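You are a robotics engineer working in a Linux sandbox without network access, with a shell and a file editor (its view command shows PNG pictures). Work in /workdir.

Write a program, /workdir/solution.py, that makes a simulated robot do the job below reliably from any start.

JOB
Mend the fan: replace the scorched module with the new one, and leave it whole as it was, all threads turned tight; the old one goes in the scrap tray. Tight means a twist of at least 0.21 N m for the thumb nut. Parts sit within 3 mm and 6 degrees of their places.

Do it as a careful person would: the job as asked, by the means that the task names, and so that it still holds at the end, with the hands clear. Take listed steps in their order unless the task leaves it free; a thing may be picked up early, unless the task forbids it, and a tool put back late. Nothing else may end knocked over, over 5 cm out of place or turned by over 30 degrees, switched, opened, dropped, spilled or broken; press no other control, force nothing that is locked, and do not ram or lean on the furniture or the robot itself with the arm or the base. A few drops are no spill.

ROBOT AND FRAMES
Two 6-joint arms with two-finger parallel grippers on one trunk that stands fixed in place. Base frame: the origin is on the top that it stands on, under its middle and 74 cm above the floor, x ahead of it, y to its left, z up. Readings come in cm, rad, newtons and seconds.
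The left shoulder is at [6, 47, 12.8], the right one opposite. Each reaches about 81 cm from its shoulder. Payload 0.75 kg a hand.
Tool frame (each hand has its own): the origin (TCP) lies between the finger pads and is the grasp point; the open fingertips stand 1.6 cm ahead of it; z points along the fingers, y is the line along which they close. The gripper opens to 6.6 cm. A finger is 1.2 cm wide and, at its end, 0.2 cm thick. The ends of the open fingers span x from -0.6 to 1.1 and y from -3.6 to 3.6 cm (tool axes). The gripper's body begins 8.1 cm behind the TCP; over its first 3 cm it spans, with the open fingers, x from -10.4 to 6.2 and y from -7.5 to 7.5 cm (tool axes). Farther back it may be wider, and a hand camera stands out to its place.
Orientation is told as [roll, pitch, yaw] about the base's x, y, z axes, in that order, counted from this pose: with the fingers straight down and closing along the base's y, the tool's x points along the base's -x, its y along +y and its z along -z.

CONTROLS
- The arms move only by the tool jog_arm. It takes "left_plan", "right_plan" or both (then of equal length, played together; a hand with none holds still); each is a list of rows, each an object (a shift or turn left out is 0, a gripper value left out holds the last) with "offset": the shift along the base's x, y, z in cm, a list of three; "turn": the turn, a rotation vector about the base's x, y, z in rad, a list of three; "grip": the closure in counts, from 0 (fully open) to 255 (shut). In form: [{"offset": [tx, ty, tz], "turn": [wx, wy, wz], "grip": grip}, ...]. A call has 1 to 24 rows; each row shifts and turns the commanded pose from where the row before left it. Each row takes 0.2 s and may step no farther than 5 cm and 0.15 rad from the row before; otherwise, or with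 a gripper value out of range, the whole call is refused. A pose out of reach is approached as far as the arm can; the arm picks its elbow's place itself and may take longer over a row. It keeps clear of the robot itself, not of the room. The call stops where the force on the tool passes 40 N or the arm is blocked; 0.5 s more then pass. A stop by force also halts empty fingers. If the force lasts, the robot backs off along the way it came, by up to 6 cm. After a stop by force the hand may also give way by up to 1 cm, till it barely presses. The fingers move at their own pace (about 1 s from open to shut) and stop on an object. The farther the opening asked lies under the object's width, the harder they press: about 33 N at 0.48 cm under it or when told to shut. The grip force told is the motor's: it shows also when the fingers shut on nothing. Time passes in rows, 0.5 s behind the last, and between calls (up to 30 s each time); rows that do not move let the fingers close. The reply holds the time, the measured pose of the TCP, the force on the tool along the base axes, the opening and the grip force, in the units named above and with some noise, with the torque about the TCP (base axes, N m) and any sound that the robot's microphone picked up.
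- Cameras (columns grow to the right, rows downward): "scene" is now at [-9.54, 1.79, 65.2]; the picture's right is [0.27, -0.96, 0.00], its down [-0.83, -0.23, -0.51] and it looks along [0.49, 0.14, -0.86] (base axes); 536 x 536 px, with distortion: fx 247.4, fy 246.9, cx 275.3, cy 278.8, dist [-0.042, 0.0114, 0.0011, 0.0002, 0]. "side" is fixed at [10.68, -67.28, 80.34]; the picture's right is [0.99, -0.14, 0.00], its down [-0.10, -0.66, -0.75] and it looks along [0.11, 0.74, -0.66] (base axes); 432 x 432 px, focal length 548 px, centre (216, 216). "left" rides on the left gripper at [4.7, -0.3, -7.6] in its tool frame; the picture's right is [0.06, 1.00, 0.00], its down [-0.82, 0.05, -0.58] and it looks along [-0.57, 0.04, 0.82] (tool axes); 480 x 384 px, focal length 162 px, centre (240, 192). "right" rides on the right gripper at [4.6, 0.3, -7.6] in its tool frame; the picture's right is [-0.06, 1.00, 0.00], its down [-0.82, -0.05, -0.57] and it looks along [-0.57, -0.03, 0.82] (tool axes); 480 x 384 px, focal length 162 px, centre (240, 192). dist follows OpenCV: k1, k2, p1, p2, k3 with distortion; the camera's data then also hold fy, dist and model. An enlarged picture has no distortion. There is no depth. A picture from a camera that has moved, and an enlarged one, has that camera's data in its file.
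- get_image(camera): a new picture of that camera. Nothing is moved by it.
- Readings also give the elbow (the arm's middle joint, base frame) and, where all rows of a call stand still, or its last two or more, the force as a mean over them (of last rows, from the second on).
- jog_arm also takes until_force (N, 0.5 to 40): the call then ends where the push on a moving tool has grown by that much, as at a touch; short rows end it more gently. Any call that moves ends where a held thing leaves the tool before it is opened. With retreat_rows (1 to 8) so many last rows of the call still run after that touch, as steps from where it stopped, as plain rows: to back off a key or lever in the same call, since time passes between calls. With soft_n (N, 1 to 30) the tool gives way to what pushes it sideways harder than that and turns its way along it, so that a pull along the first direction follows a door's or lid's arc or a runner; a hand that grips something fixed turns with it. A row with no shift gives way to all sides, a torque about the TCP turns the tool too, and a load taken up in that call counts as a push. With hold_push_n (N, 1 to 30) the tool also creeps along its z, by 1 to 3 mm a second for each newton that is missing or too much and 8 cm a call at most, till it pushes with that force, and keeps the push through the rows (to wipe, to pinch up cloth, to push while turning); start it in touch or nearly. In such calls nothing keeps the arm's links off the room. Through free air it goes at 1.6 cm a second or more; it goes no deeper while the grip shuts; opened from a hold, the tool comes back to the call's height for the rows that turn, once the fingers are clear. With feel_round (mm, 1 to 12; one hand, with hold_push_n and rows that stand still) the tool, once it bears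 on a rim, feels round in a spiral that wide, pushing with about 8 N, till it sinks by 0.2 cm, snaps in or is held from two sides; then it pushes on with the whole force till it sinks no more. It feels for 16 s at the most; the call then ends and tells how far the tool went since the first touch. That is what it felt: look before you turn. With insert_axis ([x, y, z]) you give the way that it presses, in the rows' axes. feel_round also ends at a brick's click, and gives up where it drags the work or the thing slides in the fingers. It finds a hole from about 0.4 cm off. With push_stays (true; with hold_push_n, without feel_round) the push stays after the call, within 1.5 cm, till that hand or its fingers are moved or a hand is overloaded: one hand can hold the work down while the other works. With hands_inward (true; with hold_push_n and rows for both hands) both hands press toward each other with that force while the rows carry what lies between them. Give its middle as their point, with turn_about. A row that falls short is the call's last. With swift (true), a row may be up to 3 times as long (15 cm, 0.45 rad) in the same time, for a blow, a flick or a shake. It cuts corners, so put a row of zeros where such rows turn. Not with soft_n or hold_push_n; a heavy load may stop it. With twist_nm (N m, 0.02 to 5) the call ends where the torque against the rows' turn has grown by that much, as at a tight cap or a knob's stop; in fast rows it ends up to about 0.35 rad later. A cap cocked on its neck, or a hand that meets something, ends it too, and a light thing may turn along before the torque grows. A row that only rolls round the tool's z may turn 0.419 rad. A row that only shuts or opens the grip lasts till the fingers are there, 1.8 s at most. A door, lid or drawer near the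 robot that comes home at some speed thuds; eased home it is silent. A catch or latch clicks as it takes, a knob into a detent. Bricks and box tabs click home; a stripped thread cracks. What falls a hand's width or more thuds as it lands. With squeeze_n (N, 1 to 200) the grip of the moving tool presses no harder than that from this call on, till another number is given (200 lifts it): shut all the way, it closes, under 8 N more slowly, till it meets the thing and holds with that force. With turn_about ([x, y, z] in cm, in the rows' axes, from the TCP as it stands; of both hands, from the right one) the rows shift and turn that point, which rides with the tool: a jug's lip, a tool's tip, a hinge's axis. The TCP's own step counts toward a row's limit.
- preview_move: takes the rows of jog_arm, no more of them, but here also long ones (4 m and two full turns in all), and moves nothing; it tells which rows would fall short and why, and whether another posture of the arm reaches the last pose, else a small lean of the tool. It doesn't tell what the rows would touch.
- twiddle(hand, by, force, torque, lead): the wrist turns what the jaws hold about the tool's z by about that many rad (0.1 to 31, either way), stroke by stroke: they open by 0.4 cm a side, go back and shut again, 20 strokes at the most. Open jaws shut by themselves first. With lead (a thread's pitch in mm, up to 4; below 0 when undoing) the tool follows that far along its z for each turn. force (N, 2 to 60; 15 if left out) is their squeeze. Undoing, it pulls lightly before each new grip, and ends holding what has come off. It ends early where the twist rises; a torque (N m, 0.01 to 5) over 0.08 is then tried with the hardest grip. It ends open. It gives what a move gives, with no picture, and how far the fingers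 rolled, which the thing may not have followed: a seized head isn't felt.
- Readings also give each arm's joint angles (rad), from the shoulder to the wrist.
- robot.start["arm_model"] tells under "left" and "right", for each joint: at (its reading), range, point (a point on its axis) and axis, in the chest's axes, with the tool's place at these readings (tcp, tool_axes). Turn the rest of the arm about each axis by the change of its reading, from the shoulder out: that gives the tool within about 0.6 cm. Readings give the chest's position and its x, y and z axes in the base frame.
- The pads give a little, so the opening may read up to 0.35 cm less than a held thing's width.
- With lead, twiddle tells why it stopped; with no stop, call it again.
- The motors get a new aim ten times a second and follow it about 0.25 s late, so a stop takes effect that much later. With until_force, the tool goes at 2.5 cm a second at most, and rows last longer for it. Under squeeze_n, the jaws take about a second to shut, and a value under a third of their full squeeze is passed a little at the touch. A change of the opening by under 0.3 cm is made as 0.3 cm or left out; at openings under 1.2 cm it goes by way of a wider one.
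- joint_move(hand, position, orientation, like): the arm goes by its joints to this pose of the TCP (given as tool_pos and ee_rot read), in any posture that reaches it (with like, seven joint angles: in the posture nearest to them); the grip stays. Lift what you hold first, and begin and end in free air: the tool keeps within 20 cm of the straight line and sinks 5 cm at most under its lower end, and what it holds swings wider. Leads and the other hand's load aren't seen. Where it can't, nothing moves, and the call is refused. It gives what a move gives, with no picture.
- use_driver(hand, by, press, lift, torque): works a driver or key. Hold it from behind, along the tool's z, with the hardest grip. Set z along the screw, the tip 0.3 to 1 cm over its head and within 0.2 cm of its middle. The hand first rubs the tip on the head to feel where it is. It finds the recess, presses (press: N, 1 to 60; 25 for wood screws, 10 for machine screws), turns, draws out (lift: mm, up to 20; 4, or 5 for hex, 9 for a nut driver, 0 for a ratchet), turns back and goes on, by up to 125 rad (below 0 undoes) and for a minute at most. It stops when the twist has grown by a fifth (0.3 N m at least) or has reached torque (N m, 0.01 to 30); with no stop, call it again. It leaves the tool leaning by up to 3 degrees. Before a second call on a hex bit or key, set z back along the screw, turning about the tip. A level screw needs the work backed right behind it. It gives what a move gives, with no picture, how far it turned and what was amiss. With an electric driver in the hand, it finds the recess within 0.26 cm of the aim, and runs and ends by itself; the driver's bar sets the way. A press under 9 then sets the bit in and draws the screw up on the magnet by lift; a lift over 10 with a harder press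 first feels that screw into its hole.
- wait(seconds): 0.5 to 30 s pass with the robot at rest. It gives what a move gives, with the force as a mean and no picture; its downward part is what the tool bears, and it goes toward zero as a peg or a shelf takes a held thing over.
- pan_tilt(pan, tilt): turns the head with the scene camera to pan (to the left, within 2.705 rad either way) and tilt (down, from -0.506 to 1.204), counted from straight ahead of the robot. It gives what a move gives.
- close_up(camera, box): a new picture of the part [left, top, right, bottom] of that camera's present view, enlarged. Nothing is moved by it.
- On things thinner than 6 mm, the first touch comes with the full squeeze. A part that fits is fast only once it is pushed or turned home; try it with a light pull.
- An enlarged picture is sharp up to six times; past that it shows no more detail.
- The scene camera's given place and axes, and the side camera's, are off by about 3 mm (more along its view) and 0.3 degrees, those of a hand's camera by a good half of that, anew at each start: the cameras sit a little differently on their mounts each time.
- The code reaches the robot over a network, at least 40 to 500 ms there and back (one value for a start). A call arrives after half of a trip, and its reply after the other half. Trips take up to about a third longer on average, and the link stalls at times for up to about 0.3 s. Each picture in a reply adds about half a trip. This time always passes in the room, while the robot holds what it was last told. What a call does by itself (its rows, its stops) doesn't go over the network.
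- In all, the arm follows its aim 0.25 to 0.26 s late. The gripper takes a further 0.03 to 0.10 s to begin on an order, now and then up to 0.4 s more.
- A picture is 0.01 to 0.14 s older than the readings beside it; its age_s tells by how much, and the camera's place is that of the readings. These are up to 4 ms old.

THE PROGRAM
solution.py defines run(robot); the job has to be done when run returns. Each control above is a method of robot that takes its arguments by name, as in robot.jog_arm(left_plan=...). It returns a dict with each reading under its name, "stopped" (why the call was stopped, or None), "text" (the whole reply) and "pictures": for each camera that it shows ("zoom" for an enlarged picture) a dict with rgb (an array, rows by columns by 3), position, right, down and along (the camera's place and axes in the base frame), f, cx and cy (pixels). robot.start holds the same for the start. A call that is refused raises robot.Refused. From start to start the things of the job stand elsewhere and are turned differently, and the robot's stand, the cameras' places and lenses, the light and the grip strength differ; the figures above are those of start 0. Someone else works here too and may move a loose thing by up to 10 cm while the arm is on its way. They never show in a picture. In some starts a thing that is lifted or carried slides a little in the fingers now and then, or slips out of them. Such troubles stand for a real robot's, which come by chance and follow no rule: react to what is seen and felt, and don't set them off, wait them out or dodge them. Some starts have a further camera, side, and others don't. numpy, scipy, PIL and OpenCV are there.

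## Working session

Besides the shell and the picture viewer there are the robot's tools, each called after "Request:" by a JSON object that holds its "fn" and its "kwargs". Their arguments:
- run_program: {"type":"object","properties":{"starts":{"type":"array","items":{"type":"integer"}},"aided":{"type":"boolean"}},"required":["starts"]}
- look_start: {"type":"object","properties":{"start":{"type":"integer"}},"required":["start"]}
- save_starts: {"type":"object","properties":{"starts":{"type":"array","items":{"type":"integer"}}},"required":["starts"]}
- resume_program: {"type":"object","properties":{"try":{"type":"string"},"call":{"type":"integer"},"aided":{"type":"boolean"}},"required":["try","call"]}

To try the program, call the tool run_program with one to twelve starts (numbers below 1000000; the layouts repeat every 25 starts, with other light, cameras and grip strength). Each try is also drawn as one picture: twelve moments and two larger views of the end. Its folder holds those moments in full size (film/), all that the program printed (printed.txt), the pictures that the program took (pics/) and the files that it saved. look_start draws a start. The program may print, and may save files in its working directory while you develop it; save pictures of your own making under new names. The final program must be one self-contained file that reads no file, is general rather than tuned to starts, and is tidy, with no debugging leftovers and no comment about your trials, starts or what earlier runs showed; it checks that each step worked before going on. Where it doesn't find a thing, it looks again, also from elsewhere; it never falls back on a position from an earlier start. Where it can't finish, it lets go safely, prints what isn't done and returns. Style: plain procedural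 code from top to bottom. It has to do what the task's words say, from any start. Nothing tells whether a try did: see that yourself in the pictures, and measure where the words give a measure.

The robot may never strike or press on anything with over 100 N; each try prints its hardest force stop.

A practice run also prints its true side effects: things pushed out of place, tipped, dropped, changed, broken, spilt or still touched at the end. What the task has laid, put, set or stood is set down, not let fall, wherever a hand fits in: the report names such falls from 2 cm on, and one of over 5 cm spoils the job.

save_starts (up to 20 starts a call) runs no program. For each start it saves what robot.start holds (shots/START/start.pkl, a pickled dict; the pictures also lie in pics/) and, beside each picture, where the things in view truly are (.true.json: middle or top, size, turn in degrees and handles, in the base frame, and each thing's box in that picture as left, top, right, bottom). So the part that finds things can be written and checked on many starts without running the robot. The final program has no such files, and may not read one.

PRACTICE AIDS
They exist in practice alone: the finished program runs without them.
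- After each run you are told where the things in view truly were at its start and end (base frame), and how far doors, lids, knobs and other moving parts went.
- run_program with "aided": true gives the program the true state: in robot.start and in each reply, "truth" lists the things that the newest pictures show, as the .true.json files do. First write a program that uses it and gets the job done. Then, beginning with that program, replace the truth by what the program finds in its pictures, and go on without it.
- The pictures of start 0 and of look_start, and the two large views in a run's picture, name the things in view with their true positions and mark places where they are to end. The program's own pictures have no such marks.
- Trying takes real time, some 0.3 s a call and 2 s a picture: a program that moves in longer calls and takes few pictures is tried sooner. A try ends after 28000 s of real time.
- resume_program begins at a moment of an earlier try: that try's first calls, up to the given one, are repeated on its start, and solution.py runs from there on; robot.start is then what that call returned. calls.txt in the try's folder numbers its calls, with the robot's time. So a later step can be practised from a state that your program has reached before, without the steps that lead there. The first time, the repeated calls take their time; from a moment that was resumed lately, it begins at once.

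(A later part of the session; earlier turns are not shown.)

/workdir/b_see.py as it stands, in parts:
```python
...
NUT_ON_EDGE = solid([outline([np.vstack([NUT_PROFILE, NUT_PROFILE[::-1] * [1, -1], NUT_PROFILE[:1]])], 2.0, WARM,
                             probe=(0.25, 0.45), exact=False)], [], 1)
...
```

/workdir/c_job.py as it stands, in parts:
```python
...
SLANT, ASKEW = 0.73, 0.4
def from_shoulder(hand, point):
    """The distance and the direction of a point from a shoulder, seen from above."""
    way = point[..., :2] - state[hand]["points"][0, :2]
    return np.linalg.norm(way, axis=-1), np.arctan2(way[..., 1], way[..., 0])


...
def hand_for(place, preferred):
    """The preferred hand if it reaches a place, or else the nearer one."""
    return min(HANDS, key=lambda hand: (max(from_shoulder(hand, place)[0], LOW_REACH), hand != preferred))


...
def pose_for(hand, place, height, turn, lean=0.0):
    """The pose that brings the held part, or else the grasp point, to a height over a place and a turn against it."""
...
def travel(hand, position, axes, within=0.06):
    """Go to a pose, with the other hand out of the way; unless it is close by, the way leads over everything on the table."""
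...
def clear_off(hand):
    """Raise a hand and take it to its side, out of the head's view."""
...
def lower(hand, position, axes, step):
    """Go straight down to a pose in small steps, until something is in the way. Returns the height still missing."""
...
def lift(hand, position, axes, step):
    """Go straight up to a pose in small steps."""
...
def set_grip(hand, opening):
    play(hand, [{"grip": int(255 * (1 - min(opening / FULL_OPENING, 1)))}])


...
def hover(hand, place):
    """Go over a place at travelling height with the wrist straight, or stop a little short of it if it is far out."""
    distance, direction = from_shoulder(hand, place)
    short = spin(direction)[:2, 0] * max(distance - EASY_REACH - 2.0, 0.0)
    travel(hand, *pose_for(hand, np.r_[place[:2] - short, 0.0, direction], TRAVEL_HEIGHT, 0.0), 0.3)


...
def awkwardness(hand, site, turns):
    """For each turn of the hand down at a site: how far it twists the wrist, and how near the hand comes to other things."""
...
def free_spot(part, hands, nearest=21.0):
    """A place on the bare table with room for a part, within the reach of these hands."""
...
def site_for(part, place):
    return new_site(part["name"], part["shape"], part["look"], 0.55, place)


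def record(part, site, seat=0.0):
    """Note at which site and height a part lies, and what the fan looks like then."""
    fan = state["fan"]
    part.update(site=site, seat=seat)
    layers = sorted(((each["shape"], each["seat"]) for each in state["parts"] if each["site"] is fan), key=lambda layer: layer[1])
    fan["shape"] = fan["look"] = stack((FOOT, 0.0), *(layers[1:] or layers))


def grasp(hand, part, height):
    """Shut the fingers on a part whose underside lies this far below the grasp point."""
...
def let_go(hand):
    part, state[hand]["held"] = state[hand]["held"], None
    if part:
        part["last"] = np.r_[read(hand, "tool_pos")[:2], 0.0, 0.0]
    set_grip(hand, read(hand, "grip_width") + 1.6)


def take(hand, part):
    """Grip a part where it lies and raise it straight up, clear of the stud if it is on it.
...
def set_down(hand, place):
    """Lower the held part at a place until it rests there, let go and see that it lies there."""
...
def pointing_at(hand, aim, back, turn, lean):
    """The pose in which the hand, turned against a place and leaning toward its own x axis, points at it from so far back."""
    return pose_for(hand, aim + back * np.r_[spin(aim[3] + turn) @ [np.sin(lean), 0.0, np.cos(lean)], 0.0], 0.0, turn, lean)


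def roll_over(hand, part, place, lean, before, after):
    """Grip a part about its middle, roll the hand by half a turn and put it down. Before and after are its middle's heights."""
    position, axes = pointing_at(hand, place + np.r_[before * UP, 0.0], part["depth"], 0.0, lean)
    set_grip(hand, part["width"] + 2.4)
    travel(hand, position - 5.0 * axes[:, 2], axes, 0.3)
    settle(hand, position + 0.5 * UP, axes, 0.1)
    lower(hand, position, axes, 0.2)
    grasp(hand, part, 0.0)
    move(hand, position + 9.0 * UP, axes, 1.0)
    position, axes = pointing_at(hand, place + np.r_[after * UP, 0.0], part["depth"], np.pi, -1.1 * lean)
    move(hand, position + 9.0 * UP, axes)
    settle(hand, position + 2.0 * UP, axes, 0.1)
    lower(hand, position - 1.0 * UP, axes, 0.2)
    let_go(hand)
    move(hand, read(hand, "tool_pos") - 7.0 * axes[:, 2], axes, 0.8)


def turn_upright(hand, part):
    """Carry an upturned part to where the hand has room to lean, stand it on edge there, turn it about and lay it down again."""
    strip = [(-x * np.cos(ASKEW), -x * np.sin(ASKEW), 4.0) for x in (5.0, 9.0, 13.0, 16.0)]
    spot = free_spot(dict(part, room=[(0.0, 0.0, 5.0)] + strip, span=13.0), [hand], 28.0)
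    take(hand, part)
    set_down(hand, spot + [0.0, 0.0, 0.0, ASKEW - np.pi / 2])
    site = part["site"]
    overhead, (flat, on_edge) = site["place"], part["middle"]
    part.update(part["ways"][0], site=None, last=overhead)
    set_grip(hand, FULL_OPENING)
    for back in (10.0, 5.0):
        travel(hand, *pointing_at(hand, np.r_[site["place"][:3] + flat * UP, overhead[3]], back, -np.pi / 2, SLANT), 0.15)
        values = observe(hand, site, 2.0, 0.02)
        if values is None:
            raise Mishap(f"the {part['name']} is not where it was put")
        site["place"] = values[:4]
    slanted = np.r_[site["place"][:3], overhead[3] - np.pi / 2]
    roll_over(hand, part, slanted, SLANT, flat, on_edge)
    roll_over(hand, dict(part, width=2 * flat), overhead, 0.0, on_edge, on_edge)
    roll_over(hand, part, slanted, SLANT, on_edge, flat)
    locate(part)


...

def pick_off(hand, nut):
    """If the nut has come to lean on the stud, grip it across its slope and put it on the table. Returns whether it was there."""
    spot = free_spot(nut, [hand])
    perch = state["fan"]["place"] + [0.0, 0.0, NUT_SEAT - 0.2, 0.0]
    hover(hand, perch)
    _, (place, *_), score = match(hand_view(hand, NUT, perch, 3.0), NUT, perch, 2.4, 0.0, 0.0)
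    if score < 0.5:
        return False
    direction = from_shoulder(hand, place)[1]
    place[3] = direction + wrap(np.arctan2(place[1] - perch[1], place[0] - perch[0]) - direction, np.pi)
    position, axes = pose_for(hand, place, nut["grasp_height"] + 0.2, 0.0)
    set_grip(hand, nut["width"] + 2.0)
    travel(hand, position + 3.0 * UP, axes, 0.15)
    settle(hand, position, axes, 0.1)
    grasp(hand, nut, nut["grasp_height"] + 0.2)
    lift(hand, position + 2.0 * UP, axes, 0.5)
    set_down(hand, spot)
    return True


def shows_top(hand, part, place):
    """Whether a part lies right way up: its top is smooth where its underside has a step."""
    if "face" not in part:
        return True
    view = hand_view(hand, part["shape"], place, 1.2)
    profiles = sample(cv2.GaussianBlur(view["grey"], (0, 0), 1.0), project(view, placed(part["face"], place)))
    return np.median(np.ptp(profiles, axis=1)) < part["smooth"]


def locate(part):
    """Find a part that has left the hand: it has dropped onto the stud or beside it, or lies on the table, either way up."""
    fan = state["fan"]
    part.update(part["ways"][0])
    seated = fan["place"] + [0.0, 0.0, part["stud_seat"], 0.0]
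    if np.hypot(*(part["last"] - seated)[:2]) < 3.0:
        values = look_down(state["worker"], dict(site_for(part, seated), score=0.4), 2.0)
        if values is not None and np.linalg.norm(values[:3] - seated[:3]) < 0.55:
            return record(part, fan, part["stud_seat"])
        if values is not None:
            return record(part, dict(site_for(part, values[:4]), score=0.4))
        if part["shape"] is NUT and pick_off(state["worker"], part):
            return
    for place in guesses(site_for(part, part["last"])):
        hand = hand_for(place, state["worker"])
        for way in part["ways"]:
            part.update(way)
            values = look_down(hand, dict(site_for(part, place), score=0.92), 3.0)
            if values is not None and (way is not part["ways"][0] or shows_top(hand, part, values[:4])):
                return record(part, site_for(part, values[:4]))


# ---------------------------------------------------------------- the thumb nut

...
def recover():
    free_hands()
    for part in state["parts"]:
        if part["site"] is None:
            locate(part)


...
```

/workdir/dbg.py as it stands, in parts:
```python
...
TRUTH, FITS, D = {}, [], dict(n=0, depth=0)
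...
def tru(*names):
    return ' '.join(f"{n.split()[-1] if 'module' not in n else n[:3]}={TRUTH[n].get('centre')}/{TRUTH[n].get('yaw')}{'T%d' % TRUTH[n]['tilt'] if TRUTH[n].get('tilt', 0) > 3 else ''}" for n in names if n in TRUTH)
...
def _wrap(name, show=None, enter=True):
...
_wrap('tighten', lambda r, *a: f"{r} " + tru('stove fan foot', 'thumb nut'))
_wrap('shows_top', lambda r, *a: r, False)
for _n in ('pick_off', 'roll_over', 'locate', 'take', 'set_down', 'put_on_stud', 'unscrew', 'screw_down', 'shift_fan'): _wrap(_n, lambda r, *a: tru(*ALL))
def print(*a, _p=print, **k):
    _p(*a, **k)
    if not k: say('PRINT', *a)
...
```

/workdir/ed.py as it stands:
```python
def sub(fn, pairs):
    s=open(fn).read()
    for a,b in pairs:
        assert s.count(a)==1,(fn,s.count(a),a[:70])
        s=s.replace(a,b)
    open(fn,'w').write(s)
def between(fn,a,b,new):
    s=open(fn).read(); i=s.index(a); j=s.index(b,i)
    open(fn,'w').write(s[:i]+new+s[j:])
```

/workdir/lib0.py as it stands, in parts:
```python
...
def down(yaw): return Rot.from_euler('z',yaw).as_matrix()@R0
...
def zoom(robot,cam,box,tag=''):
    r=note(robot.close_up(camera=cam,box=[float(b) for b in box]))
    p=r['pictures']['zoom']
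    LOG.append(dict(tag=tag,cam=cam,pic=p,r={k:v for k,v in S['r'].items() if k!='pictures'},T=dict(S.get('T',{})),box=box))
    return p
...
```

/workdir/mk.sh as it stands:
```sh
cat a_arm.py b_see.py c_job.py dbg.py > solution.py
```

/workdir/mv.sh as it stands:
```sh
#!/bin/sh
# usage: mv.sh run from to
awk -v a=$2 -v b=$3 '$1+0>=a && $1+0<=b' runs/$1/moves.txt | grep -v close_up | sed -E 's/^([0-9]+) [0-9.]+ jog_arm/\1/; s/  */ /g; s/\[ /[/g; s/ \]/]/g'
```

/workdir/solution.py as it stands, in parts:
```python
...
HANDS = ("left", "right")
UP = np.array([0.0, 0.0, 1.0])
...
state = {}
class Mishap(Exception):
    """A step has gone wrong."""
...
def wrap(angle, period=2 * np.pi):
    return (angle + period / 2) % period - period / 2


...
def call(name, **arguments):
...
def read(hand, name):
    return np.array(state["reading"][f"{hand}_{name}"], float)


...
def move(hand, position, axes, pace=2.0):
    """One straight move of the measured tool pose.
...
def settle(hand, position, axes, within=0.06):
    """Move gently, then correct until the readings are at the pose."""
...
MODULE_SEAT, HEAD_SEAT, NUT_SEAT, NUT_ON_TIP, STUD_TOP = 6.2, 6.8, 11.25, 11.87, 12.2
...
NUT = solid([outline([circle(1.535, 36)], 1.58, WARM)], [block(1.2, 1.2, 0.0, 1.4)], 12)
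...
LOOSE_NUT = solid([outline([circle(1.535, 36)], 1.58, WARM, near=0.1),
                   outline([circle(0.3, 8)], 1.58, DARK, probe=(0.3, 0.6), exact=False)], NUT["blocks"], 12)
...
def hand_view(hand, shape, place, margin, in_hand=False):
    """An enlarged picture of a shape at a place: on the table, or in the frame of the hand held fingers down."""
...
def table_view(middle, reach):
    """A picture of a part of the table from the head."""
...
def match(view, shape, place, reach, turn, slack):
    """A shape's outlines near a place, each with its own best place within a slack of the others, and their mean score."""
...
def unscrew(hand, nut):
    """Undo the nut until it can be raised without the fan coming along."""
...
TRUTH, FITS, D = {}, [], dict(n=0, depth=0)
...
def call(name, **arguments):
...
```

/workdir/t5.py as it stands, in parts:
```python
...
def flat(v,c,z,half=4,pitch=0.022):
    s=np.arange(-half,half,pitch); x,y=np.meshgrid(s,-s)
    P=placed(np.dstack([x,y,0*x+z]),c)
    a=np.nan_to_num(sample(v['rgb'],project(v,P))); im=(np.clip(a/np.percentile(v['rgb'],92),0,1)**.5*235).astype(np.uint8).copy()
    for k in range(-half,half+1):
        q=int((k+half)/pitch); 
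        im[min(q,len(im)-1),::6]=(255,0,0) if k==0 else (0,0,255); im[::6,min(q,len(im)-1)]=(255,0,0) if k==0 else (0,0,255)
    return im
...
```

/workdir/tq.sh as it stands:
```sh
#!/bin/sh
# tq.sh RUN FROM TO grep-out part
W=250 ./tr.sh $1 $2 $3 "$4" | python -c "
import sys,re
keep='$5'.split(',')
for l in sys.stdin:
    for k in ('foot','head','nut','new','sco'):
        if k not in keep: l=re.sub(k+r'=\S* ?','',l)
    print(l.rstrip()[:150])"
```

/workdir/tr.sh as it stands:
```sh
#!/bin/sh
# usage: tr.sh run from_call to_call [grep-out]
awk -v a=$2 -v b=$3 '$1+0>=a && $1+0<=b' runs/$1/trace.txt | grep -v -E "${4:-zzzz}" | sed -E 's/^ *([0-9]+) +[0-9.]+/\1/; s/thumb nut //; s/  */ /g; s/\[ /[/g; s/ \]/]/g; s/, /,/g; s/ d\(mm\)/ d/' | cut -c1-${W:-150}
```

```bash
cd /workdir && grep -h "DROP\|PRINT drop" runs/*/trace.txt | cut -c1-170 | awk '{$1="";$2=""; print}' | grep -i "nut\|drop [0-9]" | head -90; ls runs | tail -12; cat exp_drop.py | head -50
```

```text
  DROP thumb nut rising 15.5 [9.4, 18.6, 0.8] tilt 180 yaw 130.0 away 3.5 [0.0, 1.6]
  DROP thumb nut moving 18.5 [6.7, 28.7, 0.8] tilt 0 yaw -137.0 away 8.5 [0.0, 1.6]
  DROP thumb nut rising 12.9 [8.4, 22.9, 0.8] tilt 180 yaw 69.0 away 3.4 [0.0, 1.6]
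  DROP thumb nut moving 18.5 [11.9, 19.3, 0.8] tilt 180 yaw 62.0 away 5.7 [0.0, 1.6]
  DROP thumb nut rising 16.3 [5.0, 19.9, 0.8] tilt 180 yaw 64.0 away 1.3 [0.0, 1.6]
  DROP thumb nut moving 18.5 [7.2, 8.9, 0.8] tilt 180 yaw 44.0 away 11.3 [0.0, 1.6]
  DROP thumb nut rising 14.1 [5.8, 20.4, 0.8] tilt 180 yaw 120.0 away 0.5 [0.0, 1.6]
  DROP thumb nut rising 10.3 [31.8, 42.6, 0.8] tilt 180 yaw -109.0 away 4.2 [0.0, 1.6]
  DROP thumb nut moving 18.5 [37.2, 37.4, 0.8] tilt 180 yaw -101.0 away 5.5 [0.0, 1.6]
  DROP thumb nut rising 14.6 [31.8, 38.4, 11.5] tilt 180 yaw -106.0 away 0.0 [10.7, 12.3]
  DROP thumb nut moving 18.5 [33.7, 32.0, 0.8] tilt 0 yaw 128.0 away 6.6 [0.0, 1.6]
  DROP thumb nut rising 15.5 [32.1, 38.4, 0.8] tilt 0 yaw 140.0 away 0.3 [0.0, 1.6]
  DROP thumb nut moving 18.5 [22.7, 39.8, 0.8] tilt 180 yaw -14.0 away 9.2 [0.0, 1.6]
  DROP thumb nut rising 15.7 [36.6, 36.2, 0.8] tilt 0 yaw 142.0 away 5.2 [0.0, 1.6]
  DROP thumb nut moving 18.5 [32.9, 43.5, 0.8] tilt 0 yaw 141.0 away 5.2 [0.0, 1.6]
  DROP thumb nut rising 15.4 [31.8, 38.6, 12.0] tilt 0 yaw 132.0 away 0.2 [11.2, 12.8]
  DROP thumb nut rising 13.5 [-8.1, 29.4, 0.8] tilt 0 yaw 6.0 away 7.4 [0.0, 1.6]
  DROP thumb nut moving 18.5 [-1.8, 25.2, 0.8] tilt 180 yaw 178.0 away 0.5 [0.0, 1.6]
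  DROP thumb nut rising 17.0 [-0.2, 24.9, 0.8] tilt 180 yaw -171.0 away 2.1 [0.0, 1.6]
  PRINT drop 0 call 193 r 0.3 h 0.9 -> 8.3 9.1 z 0.8 tilt 0 OK [37.52 7.91 0.03]
  PRINT drop 1 call 322 r 0.6 h 2.4 -> -0.3 -17.4 z 1.5 tilt 90 FAIL
  PRINT drop 0 call 179 r 0.5 h 2.5 -> 0.0 0.0 z 12.6 tilt 0 OK fan
  PRINT drop 0 call 204 r 0.9 h 1.7 -> 2.9 7.2 z 0.8 tilt 0 OK [33.1 5.65 -0.03]
  PRINT drop 1 call 273 r 0.9 h 1.6 -> 67.0 53.7 z -72.4 tilt 90 FAIL
044_start106
044_start107
044_start108
044_start109
044_start110
044_start111
045_start1100
045_start1101
045_start1102
045_start1106
046_start1101
046_start1102

_bring = bring
def bring(part, goal):
    if part['name'] == 'thumb nut': return _bring(part, None)
    if part['name'] != 'fan head': raise KeyboardInterrupt
    hand = state['worker']
    home = free_spot(part, [hand])
    rng = np.random.default_rng(int(abs(state['fan']['place'][0]) * 1000))
    for k in range(8):
        take(hand, part)
        h = rng.uniform(14, 18.5)
        p, r = pose_for(hand, home + [0, 0, 0, rng.uniform(-0.8, 0.8)], 0, 0); a = rng.uniform(0, 7); d = np.array([np.cos(a), np.sin(a), 0])
        travel(hand, np.r_[p[:2], h] - d * 6, r, 0.5)
        state[hand]['held'] = None
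        g = int(255 * (1 - (part['width'] + 0.4) / 6.6))
        row = {'offset': (d * 2).tolist(), 'turn': [0, 0, rng.uniform(-0.1, 0.1)]}
        try: play(hand, [dict(row, grip=g)] + [row] * 3)
        except Mishap: pass
        clear_off(hand); table_view(home, 30)
        t = TRUTH['stove fan head']
        say('DROP', part['name'], round(h, 1), t['centre'], 'tilt', t['tilt'], 'yaw', t['yaw'], 'away %.1f' % np.hypot(*(np.array(t['centre'][:2]) - home[:2])), t['foot_top_z'])
        place = np.r_[t['centre'][:2], 0.0, np.radians(t['yaw'])]
        if abs(t['tilt'] - 90) > 20: place[:2] += 1.75 * spin(place[3])[:2, 1] * (1 if t['tilt'] < 90 else -1)
        site = site_for(part, place)
        set_grip(hand, 6.6)
        look_down(hand, site, 8.0)
        if t['tilt'] > 15:
            for twist in (1.5, -1.5):
                travel(hand, *pose_for(hand, np.r_[place[:3], from_shoulder(hand, place)[1]], 18.5, twist), 0.3); observe(hand, site, 8.0)
            overhead_view(np.r_[place[:2], 0.0] + [4, -3, 0], 17.0)
            clear_off(hand)
            raise KeyboardInterrupt
        record(part, site)
    raise KeyboardInterrupt
_run2 = _run
def _run(robot):
    try: _run2(robot)
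    except KeyboardInterrupt: pass
def persist(remedy, step, *a):
    try: step(*a)
    except Mishap as e:
        print('Trouble', e); raise KeyboardInterrupt
    return True
```

```bash
cd /workdir && cat > /tmp/e1.py <<'EOF'
from ed import *
between('c_job.py', 'def roll_over(', 'def turn_upright(', '''def room_to_lean(hand, part):
    """A spot on the table, and the direction from it in which the hand has room to lean back."""
    strip = [(-x * np.cos(ASKEW), -x * np.sin(ASKEW), 4.0) for x in (5.0, 9.0, 13.0, 16.0)]
    return free_spot(dict(part, room=[(0.0, 0.0, 5.0)] + strip, span=13.0), [hand], 28.0) + [0.0, 0.0, 0.0, ASKEW - np.pi]


def lay_down(hand, position, axes):
    """Lower the hand from just over a pose until the part rests on the table, let go and draw back."""
    settle(hand, position + 2.0 * UP, axes, 0.1)
    lower(hand, position - 1.0 * UP, axes, 0.2)
    let_go(hand)
    move(hand, read(hand, "tool_pos") - 7.0 * axes[:, 2], axes, 0.8)


def roll_over(hand, part, place, lean, before, after):
    """Grip a part about its middle, roll the hand by half a turn and put it down. Before and after are its middle's heights."""
    position, axes = pointing_at(hand, place + np.r_[before * UP, 0.0], part["depth"], 0.0, lean)
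    set_grip(hand, part["width"] + 2.4)
    travel(hand, position - 5.0 * axes[:, 2], axes, 0.3)
    settle(hand, position + 0.5 * UP, axes, 0.1)
    lower(hand, position, axes, 0.2)
    grasp(hand, part, 0.0)
    move(hand, position + 9.0 * UP, axes, 1.0)
    position, axes = pointing_at(hand, place + np.r_[after * UP, 0.0], part["depth"], np.pi, -1.1 * lean)
    move(hand, position + 9.0 * UP, axes)
    lay_down(hand, position, axes)


''')
sub('c_job.py', [('''    strip = [(-x * np.cos(ASKEW), -x * np.sin(ASKEW), 4.0) for x in (5.0, 9.0, 13.0, 16.0)]
    spot = free_spot(dict(part, room=[(0.0, 0.0, 5.0)] + strip, span=13.0), [hand], 28.0)
    take(hand, part)
    set_down(hand, spot + [0.0, 0.0, 0.0, ASKEW - np.pi / 2])
''', '''    spot = room_to_lean(hand, part)
    take(hand, part)
    set_down(hand, spot + [0.0, 0.0, 0.0, np.pi / 2])
''')])
between('c_job.py', 'def pick_off(', 'def shows_top(', '''def glimpse(hand, shape, place, reach, turn):
    """Where near a place the hand's camera best sees a shape that has no sharp edges to go by, and its contrast score."""
    _, (found, *_), score = match(hand_view(hand, NUT, place, reach + 1.0), shape, place, reach, turn, 0.0)
    return found, score


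def pinch(hand, nut, place, height, turn):
    """Grip the nut across its rim where it does not lie flat, and raise it."""
    position, axes = pose_for(hand, place, height, turn)
    set_grip(hand, nut["width"] + 2.4)
    travel(hand, position + 3.0 * UP, axes, 0.15)
    settle(hand, position, axes, 0.1)
    grasp(hand, nut, height)
    nut["hold"][3] = -turn
    lift(hand, position + 2.0 * UP, axes, 0.5)


def pick_off(hand, nut):
    """If the nut has come to lean on the stud, put it on the table. Returns whether it was there."""
    perch, spot = state["fan"]["place"] + [0.0, 0.0, NUT_SEAT - 0.2, 0.0], free_spot(nut, [hand])
    hover(hand, perch)
    place, score = glimpse(hand, NUT, perch, 2.4, 0.0)
    if score < 0.5:
        return False
    direction = from_shoulder(hand, place)[1]
    place[3] = direction + wrap(np.arctan2(place[1] - perch[1], place[0] - perch[0]) - direction, np.pi)
    pinch(hand, nut, place, nut["grasp_height"] + 0.2, 0.0)
    set_down(hand, spot)
    return True


def tip_over(hand, nut, place):
    """If the nut stands on edge near a place, carry it to where the hand can lean and lay it flat. Returns whether it was there."""
    place, score = glimpse(hand, NUT_ON_EDGE, place, 2.5, np.pi)
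    if score < 0.88:
        return False
    slanted, (flat, on_edge) = room_to_lean(hand, nut), nut["middle"]
    turn = np.pi * np.argmin(awkwardness(hand, site_for(nut, place), [0.0, np.pi]))
    travel(hand, *pose_for(hand, place, 7.0, turn), 0.15)
    nut["last"], score = glimpse(hand, NUT_ON_EDGE, place, 1.5, 0.3)
    if score < 0.7:
        raise Mishap("the thumb nut has rolled away")
    pinch(hand, nut, nut["last"], on_edge + nut["depth"], turn)
    position, axes = pose_for(hand, slanted, 0.0, np.pi)
    travel(hand, position + 4.0 * UP, axes, 0.2)
    lay_down(hand, position, axes)
    roll_over(hand, nut, slanted, SLANT, on_edge, flat)
    return True


''')
sub('c_job.py', [('''                return record(part, site_for(part, values[:4]))
''', '''                return record(part, site_for(part, values[:4]))
        if part["look"] is LOOSE_NUT and tip_over(hand, part, place):
            return locate(part)
'''), ('''it has dropped onto the stud or beside it, or lies on the table, either way up."""''', '''it has dropped onto the stud or beside it, or lies on the table, any way up."""''')])
sub('dbg.py', [("'pick_off', ", "'pick_off', 'tip_over', 'pinch', "), ("_wrap('shows_top'", "_wrap('glimpse', lambda r, *a: f\"{r} \" + tru('thumb nut'), False)\n_wrap('shows_top'")])
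EOF
python /tmp/e1.py && sh mk.sh && cat >> solution.py <<'EOF'

NAMES = {'thumb nut': 'thumb nut', 'fan head': 'stove fan head', 'scorched module': 'scorched module', 'new module': 'new module'}
_persist = persist
def persist(remedy, step, *a):
    if step is not survey: raise KeyboardInterrupt
    for h in HANDS: clear_off(h)
    table_view(np.array([20., 25, 0]), 45)
    nut = state['parts'][0]
    t = TRUTH['thumb nut']
    record(nut, None); nut['last'] = np.r_[np.array(t['centre'][:2]) + [0.5, -0.5], 0, 0]
    step(*a)
    def work():
        recover()
        if nut['shape'] is not NUT: turn_upright(hand_for(nut['site']['place'], state['worker']), nut)
    _persist(free_hands, work)
    for h in HANDS: clear_off(h)
    raise KeyboardInterrupt
_run2 = _run
def _run(robot):
    try: _run2(robot)
    except KeyboardInterrupt: pass
EOF
python -c "import ast;ast.parse(open('solution.py').read())"; sed -n 318,325p runs/045_start1100/calls.txt | cut -c1-150; ./tq.sh 044_start104 280 320 'zzz' nut,foot | head -30
```

```text
318 430.5 s jog_arm
319 431.5 s jog_arm
320 434.1 s wait
321 434.2 s get_image
322 434.3 s get_image
323 435.4 s jog_arm
324 436.2 s jog_arm
325 437.0 s jog_armawk: fatal: cannot open file `runs/044_start104/trace.txt' for reading: No such file or directory
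```

Request:
{"fn": "resume_program", "kwargs": {"try": "045_start1100", "call": 322, "aided": true}}

```text
start 1100: the program ran to its end; ended at 1027 s after 416 calls; force stops 0; side effects: none; picture: runs/047_start1100/film.png
truly, at the start (base frame, cm): stove fan foot middle [30.6, 17.6, 6.1], turned -104.0 degrees; new module middle [13.4, 6.2, 1.7], turned -118.0 degrees; stove fan head middle [28.9, 18.0, 9.0], turned -104.0 degrees; thumb nut middle [30.6, 17.6, 12.0], turned -104.0 degrees; scrap top [13.3, 28.8, 0.4], turned -146.0 degrees; left curio cabinet left door middle [50.7, -62.7, 26.0], turned to 0.0 degrees (shut 0.0, open 100.0); scrap tray middle [13.3, 28.8, 1.1], turned -146.0 degrees; model car middle [55.5, -52.7, 9.0], turned 120.0 degrees; green swivel arm middle [49.1, 42.1, 1.2], turned -45.0 degrees; stove fan leaflet middle [36.7, -8.6, 13.3], turned -134.0 degrees; blue swivel arm middle [55.5, 48.4, 1.2], turned -45.0 degrees
truly, at the end (base frame, cm): stove fan foot middle [30.3, 18.0, 6.1], turned -103.0 degrees; new module middle [13.4, 6.2, 1.7], turned -118.0 degrees; stove fan head middle [28.6, 18.4, 9.0], turned -103.0 degrees; thumb nut middle [36.8, 52.7, 0.8], turned -115.0 degrees; scrap top [13.3, 29.9, 0.4], turned -153.0 degrees; left curio cabinet left door middle [50.7, -62.7, 26.0], turned to 0.0 degrees (shut 0.0, open 100.0); scrap tray middle [13.3, 29.9, 1.1], turned -153.0 degrees; green swivel arm middle [49.1, 42.1, 1.2], turned -45.0 degrees; model car middle [55.5, -52.7, 9.0], turned 120.0 degrees; stove fan leaflet middle [38.1, -10.0, 13.3], turned -138.0 degrees; blue swivel arm middle [55.5, 48.4, 1.2], turned -45.0 degrees; tower knob middle [48.7, 61.0, 1.2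], turned -135.0 degrees
truly, parts that move: left curio cabinet left door turns from 0 (shut) to 100 (open) degrees: 0 at the start, 0 to 0 on the way, 0 at the end
Trouble: the fingers have missed the thumb nut
Trouble: stopped in row 8 (left hand): the held thing left the tool; the commanded pose is now the measured one
```

```bash
cd /workdir && ./tq.sh 047_start1100 0 999 'zzz' nut | grep -v "fit#\|lift\|search" | head -90
```

```text
10 guess fan [30.23 17.6 0. 4.44]
13 guess new module [13.32 6.08 0. 2.64]
16 guess scrap tray [13.03 28.82 0. 0.55]
16 > calibrate fan
42 < calibrate wrist [3.43 -0.29 -0.34] mount [1.19 -0.22 -3.73] [0.19 0.08 0.]
42 > recover
49 > locate thumb nut
54 guess [14.2 23.02 0. 0.12] nut=[13.4,22.2,1.5]/23.0T90
58 > tip_over thumb nut
59 < glimpse (array([14.33,21.9 ,0. ,1.92]),np.float32(0.96897125)) nut=[13.4,22.2,1.5]/23.0T90
64 < free_spot [37.43 56.08 0. 0.28]
69 < glimpse (array([14.2 ,21.52,0. ,1.92]),np.float32(0.96417856)) nut=[13.4,22.2,1.5]/23.0T90
69 > pinch thumb nut
75 PRINT Trouble: the fingers have missed the thumb nut
99 > recover
103 > locate thumb nut
108 guess [14.68 19.72 0. 1.69] nut=[14.7,19.9,0.8]/61.0T180
112 < shows_top False
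113 < locate nut=[14.7,19.9,0.8]/61.0T180
113 < recover nut=[14.7,19.9,0.8]/61.0T180
118 < free_spot [37.93 55.58 0. 0.26]
118 > take thumb nut
133 < lower left -0.01 side [-0.49 0.29] tcp [15.02 19.63 2.12] F [1. -0.9 2.5] Tz 0.08
134 < grasp w 2.95 tcp [15.02 19.63 2.09] F [-0.1 -0.6 5.4] Tz 0.02 nut=[14.7,19.9,0.8]/60.0T180
137 < take nut=[14.7,19.9,2.6]/60.0T180
137 > set_down
147 < lower left 0.04 side [0.84 0.05] tcp [37.94 55.64 2.74] F [0.6 1.1 3.7] Tz 0.07
152 < lower left 1.70 side [1.64 -1.45] tcp [38.02 55.49 1.9] F [-1.2 -2. 3.8] Tz 0.04
157 < lies_at True
157 < set_down nut=[38.1,55.4,0.8]/96.0T180
169 > roll_over thumb nut
180 < lower left 0.07 side [-0.04 0.67] tcp [38.29 54.21 2.38] F [-5.7 0.5 1.6] Tz -0.04
181 < grasp w 2.92 tcp [38.38 54.26 2.43] F [-4.9 -0.2 4.] Tz 0.1 nut=[38.0,55.5,0.8]/97.0T180
199 < lower left 0.70 side [1.05 0.06] tcp [38.35 54.11 2.66] F [1. 2.1 5.8] Tz -0.04
201 < roll_over nut=[38.5,55.6,1.6]/-50.0T90
201 > roll_over thumb nut
212 < lower left -0.09 side [-2.78 0.36] tcp [37.65 55.62 2.82] F [3.5 0.4 2.6] Tz 0.08
213 < grasp w 1.55 tcp [37.63 55.67 2.78] F [4.2 2.2 1.9] Tz -0.02 nut=[38.2,55.0,1.5]/-37.0T87
215 STOP jog_arm stopped in row 8 (left hand): the held thing left the tool; the commanded pose is now the measured one
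215 PRINT Trouble: stopped in row 8 (left hand): the held thing left the tool; the commanded pose is now the measured one
228 > recover
232 > locate thumb nut
237 guess [39.85 59.38 0. 0.12] nut=[39.9,60.1,0.8]/-72.0T180
241 < shows_top False
242 < locate nut=[39.9,60.1,0.8]/-72.0T180
242 < recover nut=[39.9,60.1,0.8]/-72.0T180
247 < free_spot [36.43 52.08 0. 0.17]
247 > take thumb nut
271 < lower left -0.05 side [0.16 -0.7] tcp [39.85 60.15 1.93] F [-1.2 -1.1 3.] Tz -0.04
272 < grasp w 2.95 tcp [39.77 60.1 1.82] F [2.1 0.4 3.2] Tz -0.08 nut=[39.9,60.1,0.8]/-72.0T180
276 < take nut=[40.0,60.1,2.7]/-72.0T180
276 > set_down
286 < lower left 0.07 side [-0.04 0.32] tcp [36.32 52.21 2.7] F [0.4 -0.4 2.5] Tz 0.04
292 < lower left 1.65 side [3.76 1.32] tcp [36.7 52.31 1.78] F [-4.3 -0.9 0.2] Tz 0.04
297 < lies_at True
297 < set_down nut=[36.7,52.2,0.8]/-167.0T180
310 > roll_over thumb nut
317 < lower left 0.09 side [-0.16 0.06] tcp [36.86 50.93 2.37] F [0.3 0.9 3.8] Tz -0.05
318 < grasp w 2.95 tcp [36.72 51.09 2.27] F [-1.6 -1.1 2.9] Tz 0.16 nut=[36.6,52.5,0.8]/-168.0T180
336 < lower left 0.97 side [0.57 -0.] tcp [36.88 50.89 2.9] F [-2.7 1.8 2.7] Tz -0.05
338 < roll_over nut=[36.8,52.5,1.6]/-56.0T90
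338 > roll_over thumb nut
350 < lower left -0.02 side [-2.48 -0.44] tcp [36.18 52.04 2.85] F [2.5 0.5 1.] Tz 0.06
351 < grasp w 1.58 tcp [36.06 52.13 2.77] F [3.3 0.4 2.9] Tz 0.06 nut=[36.0,52.0,1.5]/-55.0T91
368 < lower left 0.91 side [0.92 0.06] tcp [36.52 52.09 2.78] F [-2.3 -0.7 2.7] Tz -0.03
370 < roll_over nut=[36.6,51.8,1.6]/123.0T90
370 > roll_over thumb nut
383 < lower left -0.09 side [-0.36 0.26] tcp [36.84 50.95 2.9] F [-0.2 1.5 4.1] Tz -0.06
384 < grasp w 2.92 tcp [36.94 50.93 2.95] F [1.6 0.7 1.3] Tz -0.24 nut=[36.4,52.1,1.5]/124.0T90
402 < lower left 0.97 side [1.37 0.4] tcp [36.96 50.93 2.19] F [-3.4 0.9 3.2] Tz -0.07
404 < roll_over nut=[36.8,52.7,0.8]/-115.0
404 > locate thumb nut
409 guess [36.84 52.43 0. 0.12] nut=[36.8,52.7,0.8]/-115.0
414 < shows_top True
414 < locate nut=[36.8,52.7,0.8]/-115.0
416 END nut=[36.8,52.7,0.8]/-115.0
```

View /workdir/runs/047_start1100/film.png

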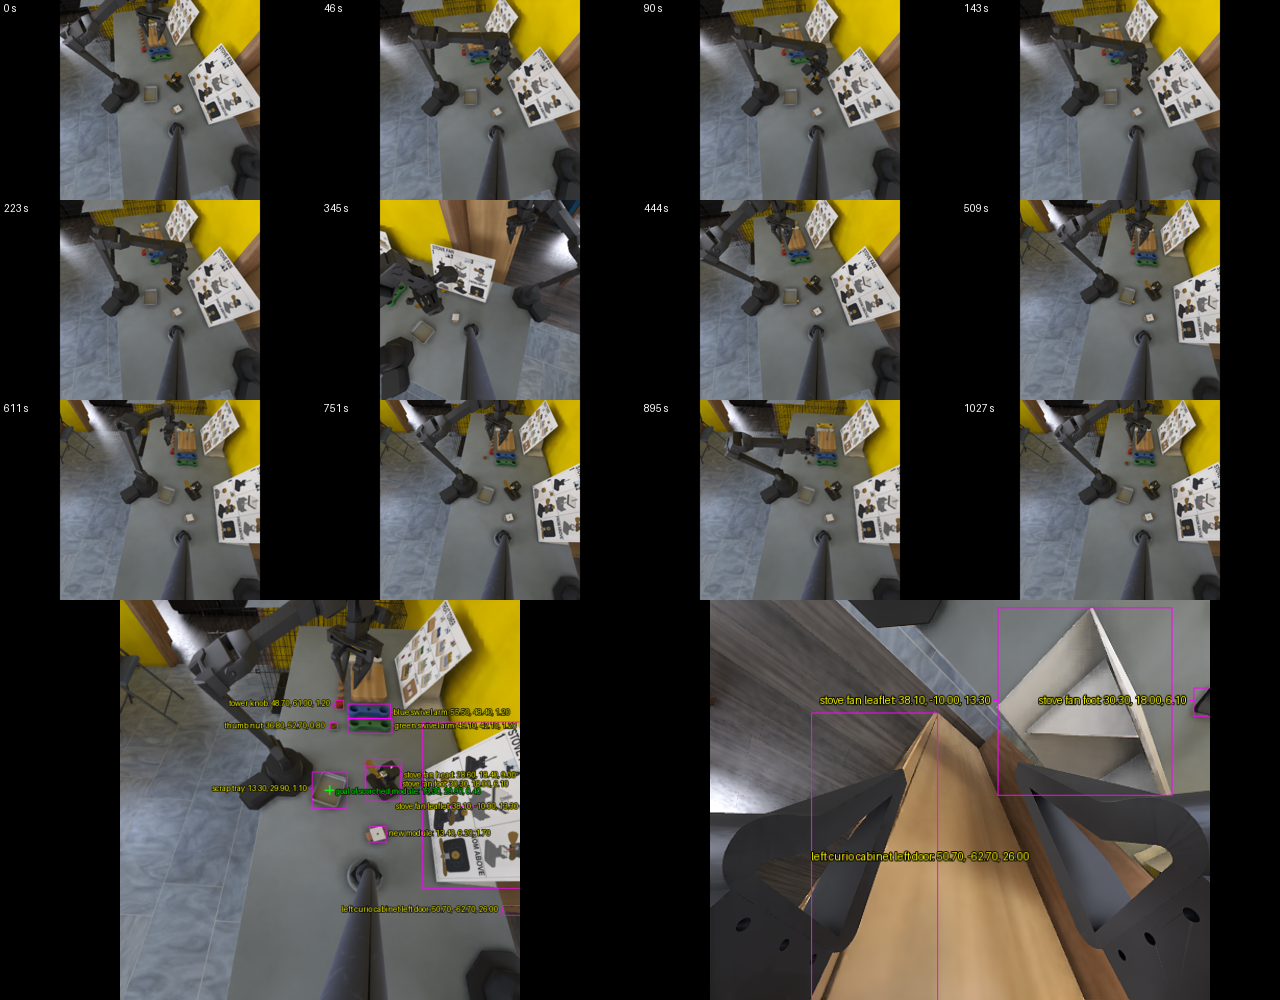

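```bash
cd /workdir && ./mv.sh 047_start1100 66 78; ls runs/047_start1100/pics | head -40
```

```text
66 24 d [-0.13 0.43 -14.58] p [14.71 21.33 17.02] q6 0.065 F [0.3 -0.6 3.9] Tz 0.0 w 6.55
67 17 d [-0.05 0.2 -10.04] p [14.64 21.45 7.07] q6 0.099 F [0.1 -0.7 4.2] Tz 0.08 w 6.55
68 1 d [-0.3 0.35 0.46] p [14.41 21.81 7.03] q6 0.089 F [2.4 -6.9 -2.] Tz 0.09 w 6.55
70 1 d [0 0 0] p [14.4 21.84 7.03] q6 0.087 F [2.7 -7.7 -2.3] Tz 0.05 w 5.36
71 3 d [-0.3 -0.26 -1.87] p [14.2 21.59 5.6] q6 0.066 F [0.5 -0.6 3.5] Tz 0.0 w 5.36
72 5 d [0.19 -0.05 -2.95] p [14.43 21.3 2.81] q6 0.093 F [1.1 -0.3 2.] Tz 0.12 w 5.36
73 1 d [-0.52 0.3 -0.09] p [13.96 21.77 2.54] q6 0.077 F [-0.1 0.3 2.5] Tz -0.07 w 5.36
74 1 d [0.65 -1.05 1.] p [14.21 21.45 2.78] q6 0.08 F [0.2 -1. -5.3] Tz -0.07 w 5.36
75 1 d [0 0 0] p [14.23 21.28 2.82] q6 0.084 F [0.1 -0.4 -4.2] Tz -0.02 w 0.0
76 1 d [0 0 0] p [14.25 21.26 2.82] q6 0.082 F [-0.7 -3.7 -3.6] Tz 0.01 w 1.58
77 1 d [-0.13 0.07 0.9] p [14.17 21.43 3.66] q6 0.077 F [-0.3 -0.9 -6.4] Tz -0.08 w 1.58
78 1 d [0.13 -0.08 0.83] p [14.26 21.33 4.51] q6 0.077 F [0.2 -1.1 -6.5] Tz 0.09 w 1.58
367_scene.json
367_scene.png
368_left.json
368_left.png
369_right.json
369_right.png
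373_scene.json
373_scene.png
374_zoom.json
374_zoom.png
376_scene.json
376_scene.png
377_zoom.json
377_zoom.png
379_scene.json
379_scene.png
380_zoom.json
380_zoom.png
382_scene.json
382_scene.png
383_zoom.json
383_zoom.png
387_zoom.json
387_zoom.png
392_zoom.json
392_zoom.png
394_zoom.json
394_zoom.png
398_zoom.json
398_zoom.png
404_zoom.json
404_zoom.png
410_zoom.json
410_zoom.png
421_scene.json
421_scene.png
422_zoom.json
422_zoom.png
425_zoom.json
425_zoom.png
```

```bash
cd /workdir && python -c "
from PIL import Image
fs=['381','392','394']
import glob
L=sorted(glob.glob('runs/047_start1100/pics/*zoom.png'))
print(L[:16])
ims=[Image.open(f).resize((480,384)) for f in L[9:13]]
m=Image.new('RGB',(960,768))
for i,im in enumerate(ims): m.paste(im,(480*(i%2),384*(i//2)))
m.save('v/m.png')"
```

```text
['runs/047_start1100/pics/374_zoom.png', 'runs/047_start1100/pics/377_zoom.png', 'runs/047_start1100/pics/380_zoom.png', 'runs/047_start1100/pics/383_zoom.png', 'runs/047_start1100/pics/387_zoom.png', 'runs/047_start1100/pics/392_zoom.png', 'runs/047_start1100/pics/394_zoom.png', 'runs/047_start1100/pics/398_zoom.png', 'runs/047_start1100/pics/404_zoom.png', 'runs/047_start1100/pics/410_zoom.png', 'runs/047_start1100/pics/422_zoom.png', 'runs/047_start1100/pics/425_zoom.png', 'runs/047_start1100/pics/426_zoom.png', 'runs/047_start1100/pics/427_zoom.png', 'runs/047_start1100/pics/432_zoom.png', 'runs/047_start1100/pics/437_zoom.png']
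```

View /workdir/v/m.png

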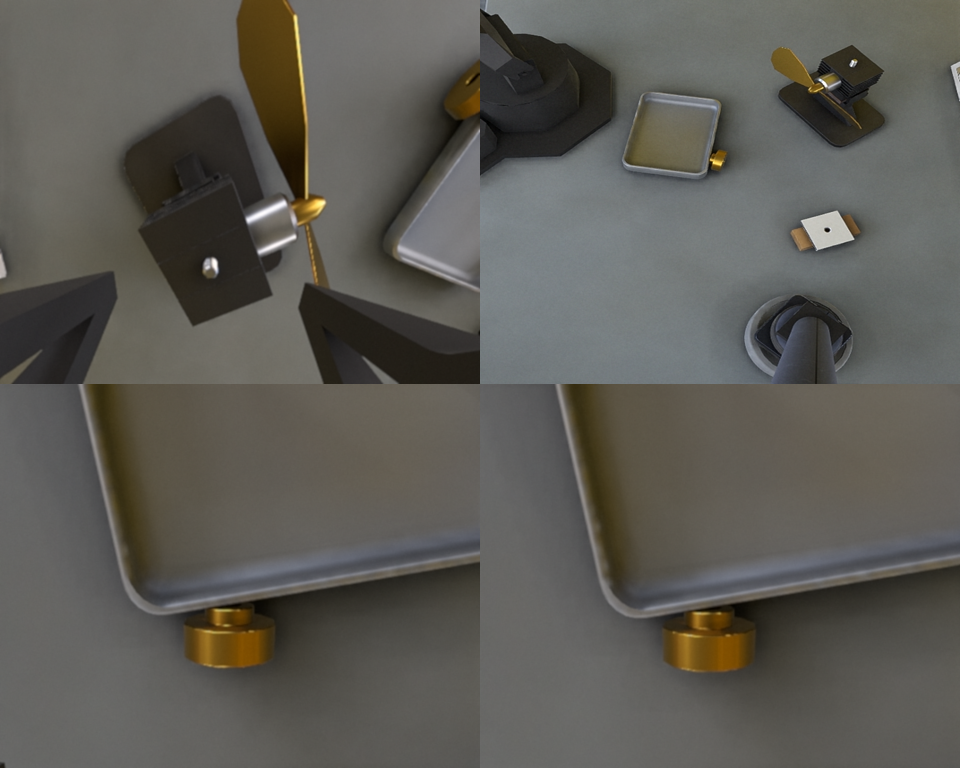

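```bash
cd /workdir && cat > exp_edge.py <<'EOF'

def experiment(nut):
    fan, hand = state["fan"], state["worker"]
    rng = np.random.default_rng(int(1000 * abs(fan["place"][0])))
    for k in range(4):
        if nut["shape"] is not NUT: turn_upright(hand, nut)
        spot = room_to_lean(hand, nut)
        unscrew(hand, nut) if nut["site"] is fan else take(hand, nut)
        set_down(hand, spot)
        place = np.r_[nut["site"]["place"][:3], spot[3]]
        record(nut, None)
        roll_over(hand, nut, place, SLANT, 0.79, 1.5)
        if k:
            over = place + [0, 0, 0, np.pi / 2]
            position, axes = pointing_at(hand, over + [0, 0, 1.5, 0], 1.2, 0.0, 0.0)
            set_grip(hand, 4.0); travel(hand, position + 5 * UP, axes, 0.3); settle(hand, position, axes, 0.1)
            set_grip(hand, 0.0); move(hand, position + 2 * UP, axes, 1.0)
            a = rng.uniform(-2.5, 2.5) + from_shoulder(hand, place)[1]
            position, axes = pointing_at(hand, np.r_[over[:2], 1.5 + over[2], a], 1.2, 0.0, 0.0)
            move(hand, position + 2 * UP, axes); lay_down(hand, position, axes)
        call("get_image", camera=hand)
        t = TRUTH["thumb nut"]; n = D['n']
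        msg = f"edge {k} call {n} {t['centre']} tilt {t.get('tilt', 0):.0f}"
        ok = False
        for attempt in range(3):
            try: recover(); ok = True; break
            except Mishap as e: print("  ", e)
        t = TRUTH["thumb nut"]
        print(msg, "OK" if ok else "FAIL", t['centre'], t.get('tilt', 0), D['n'] - n)
        if not ok: return
def bring(part, goal):
    try: experiment(part)
    except Mishap as e: print("exp", e)
    raise KeyboardInterrupt
_run2 = _run
def _run(robot):
    try: _run2(robot)
    except KeyboardInterrupt: pass
EOF
sh mk.sh; cat exp_edge.py >> solution.py
```

```text
(no output)
```

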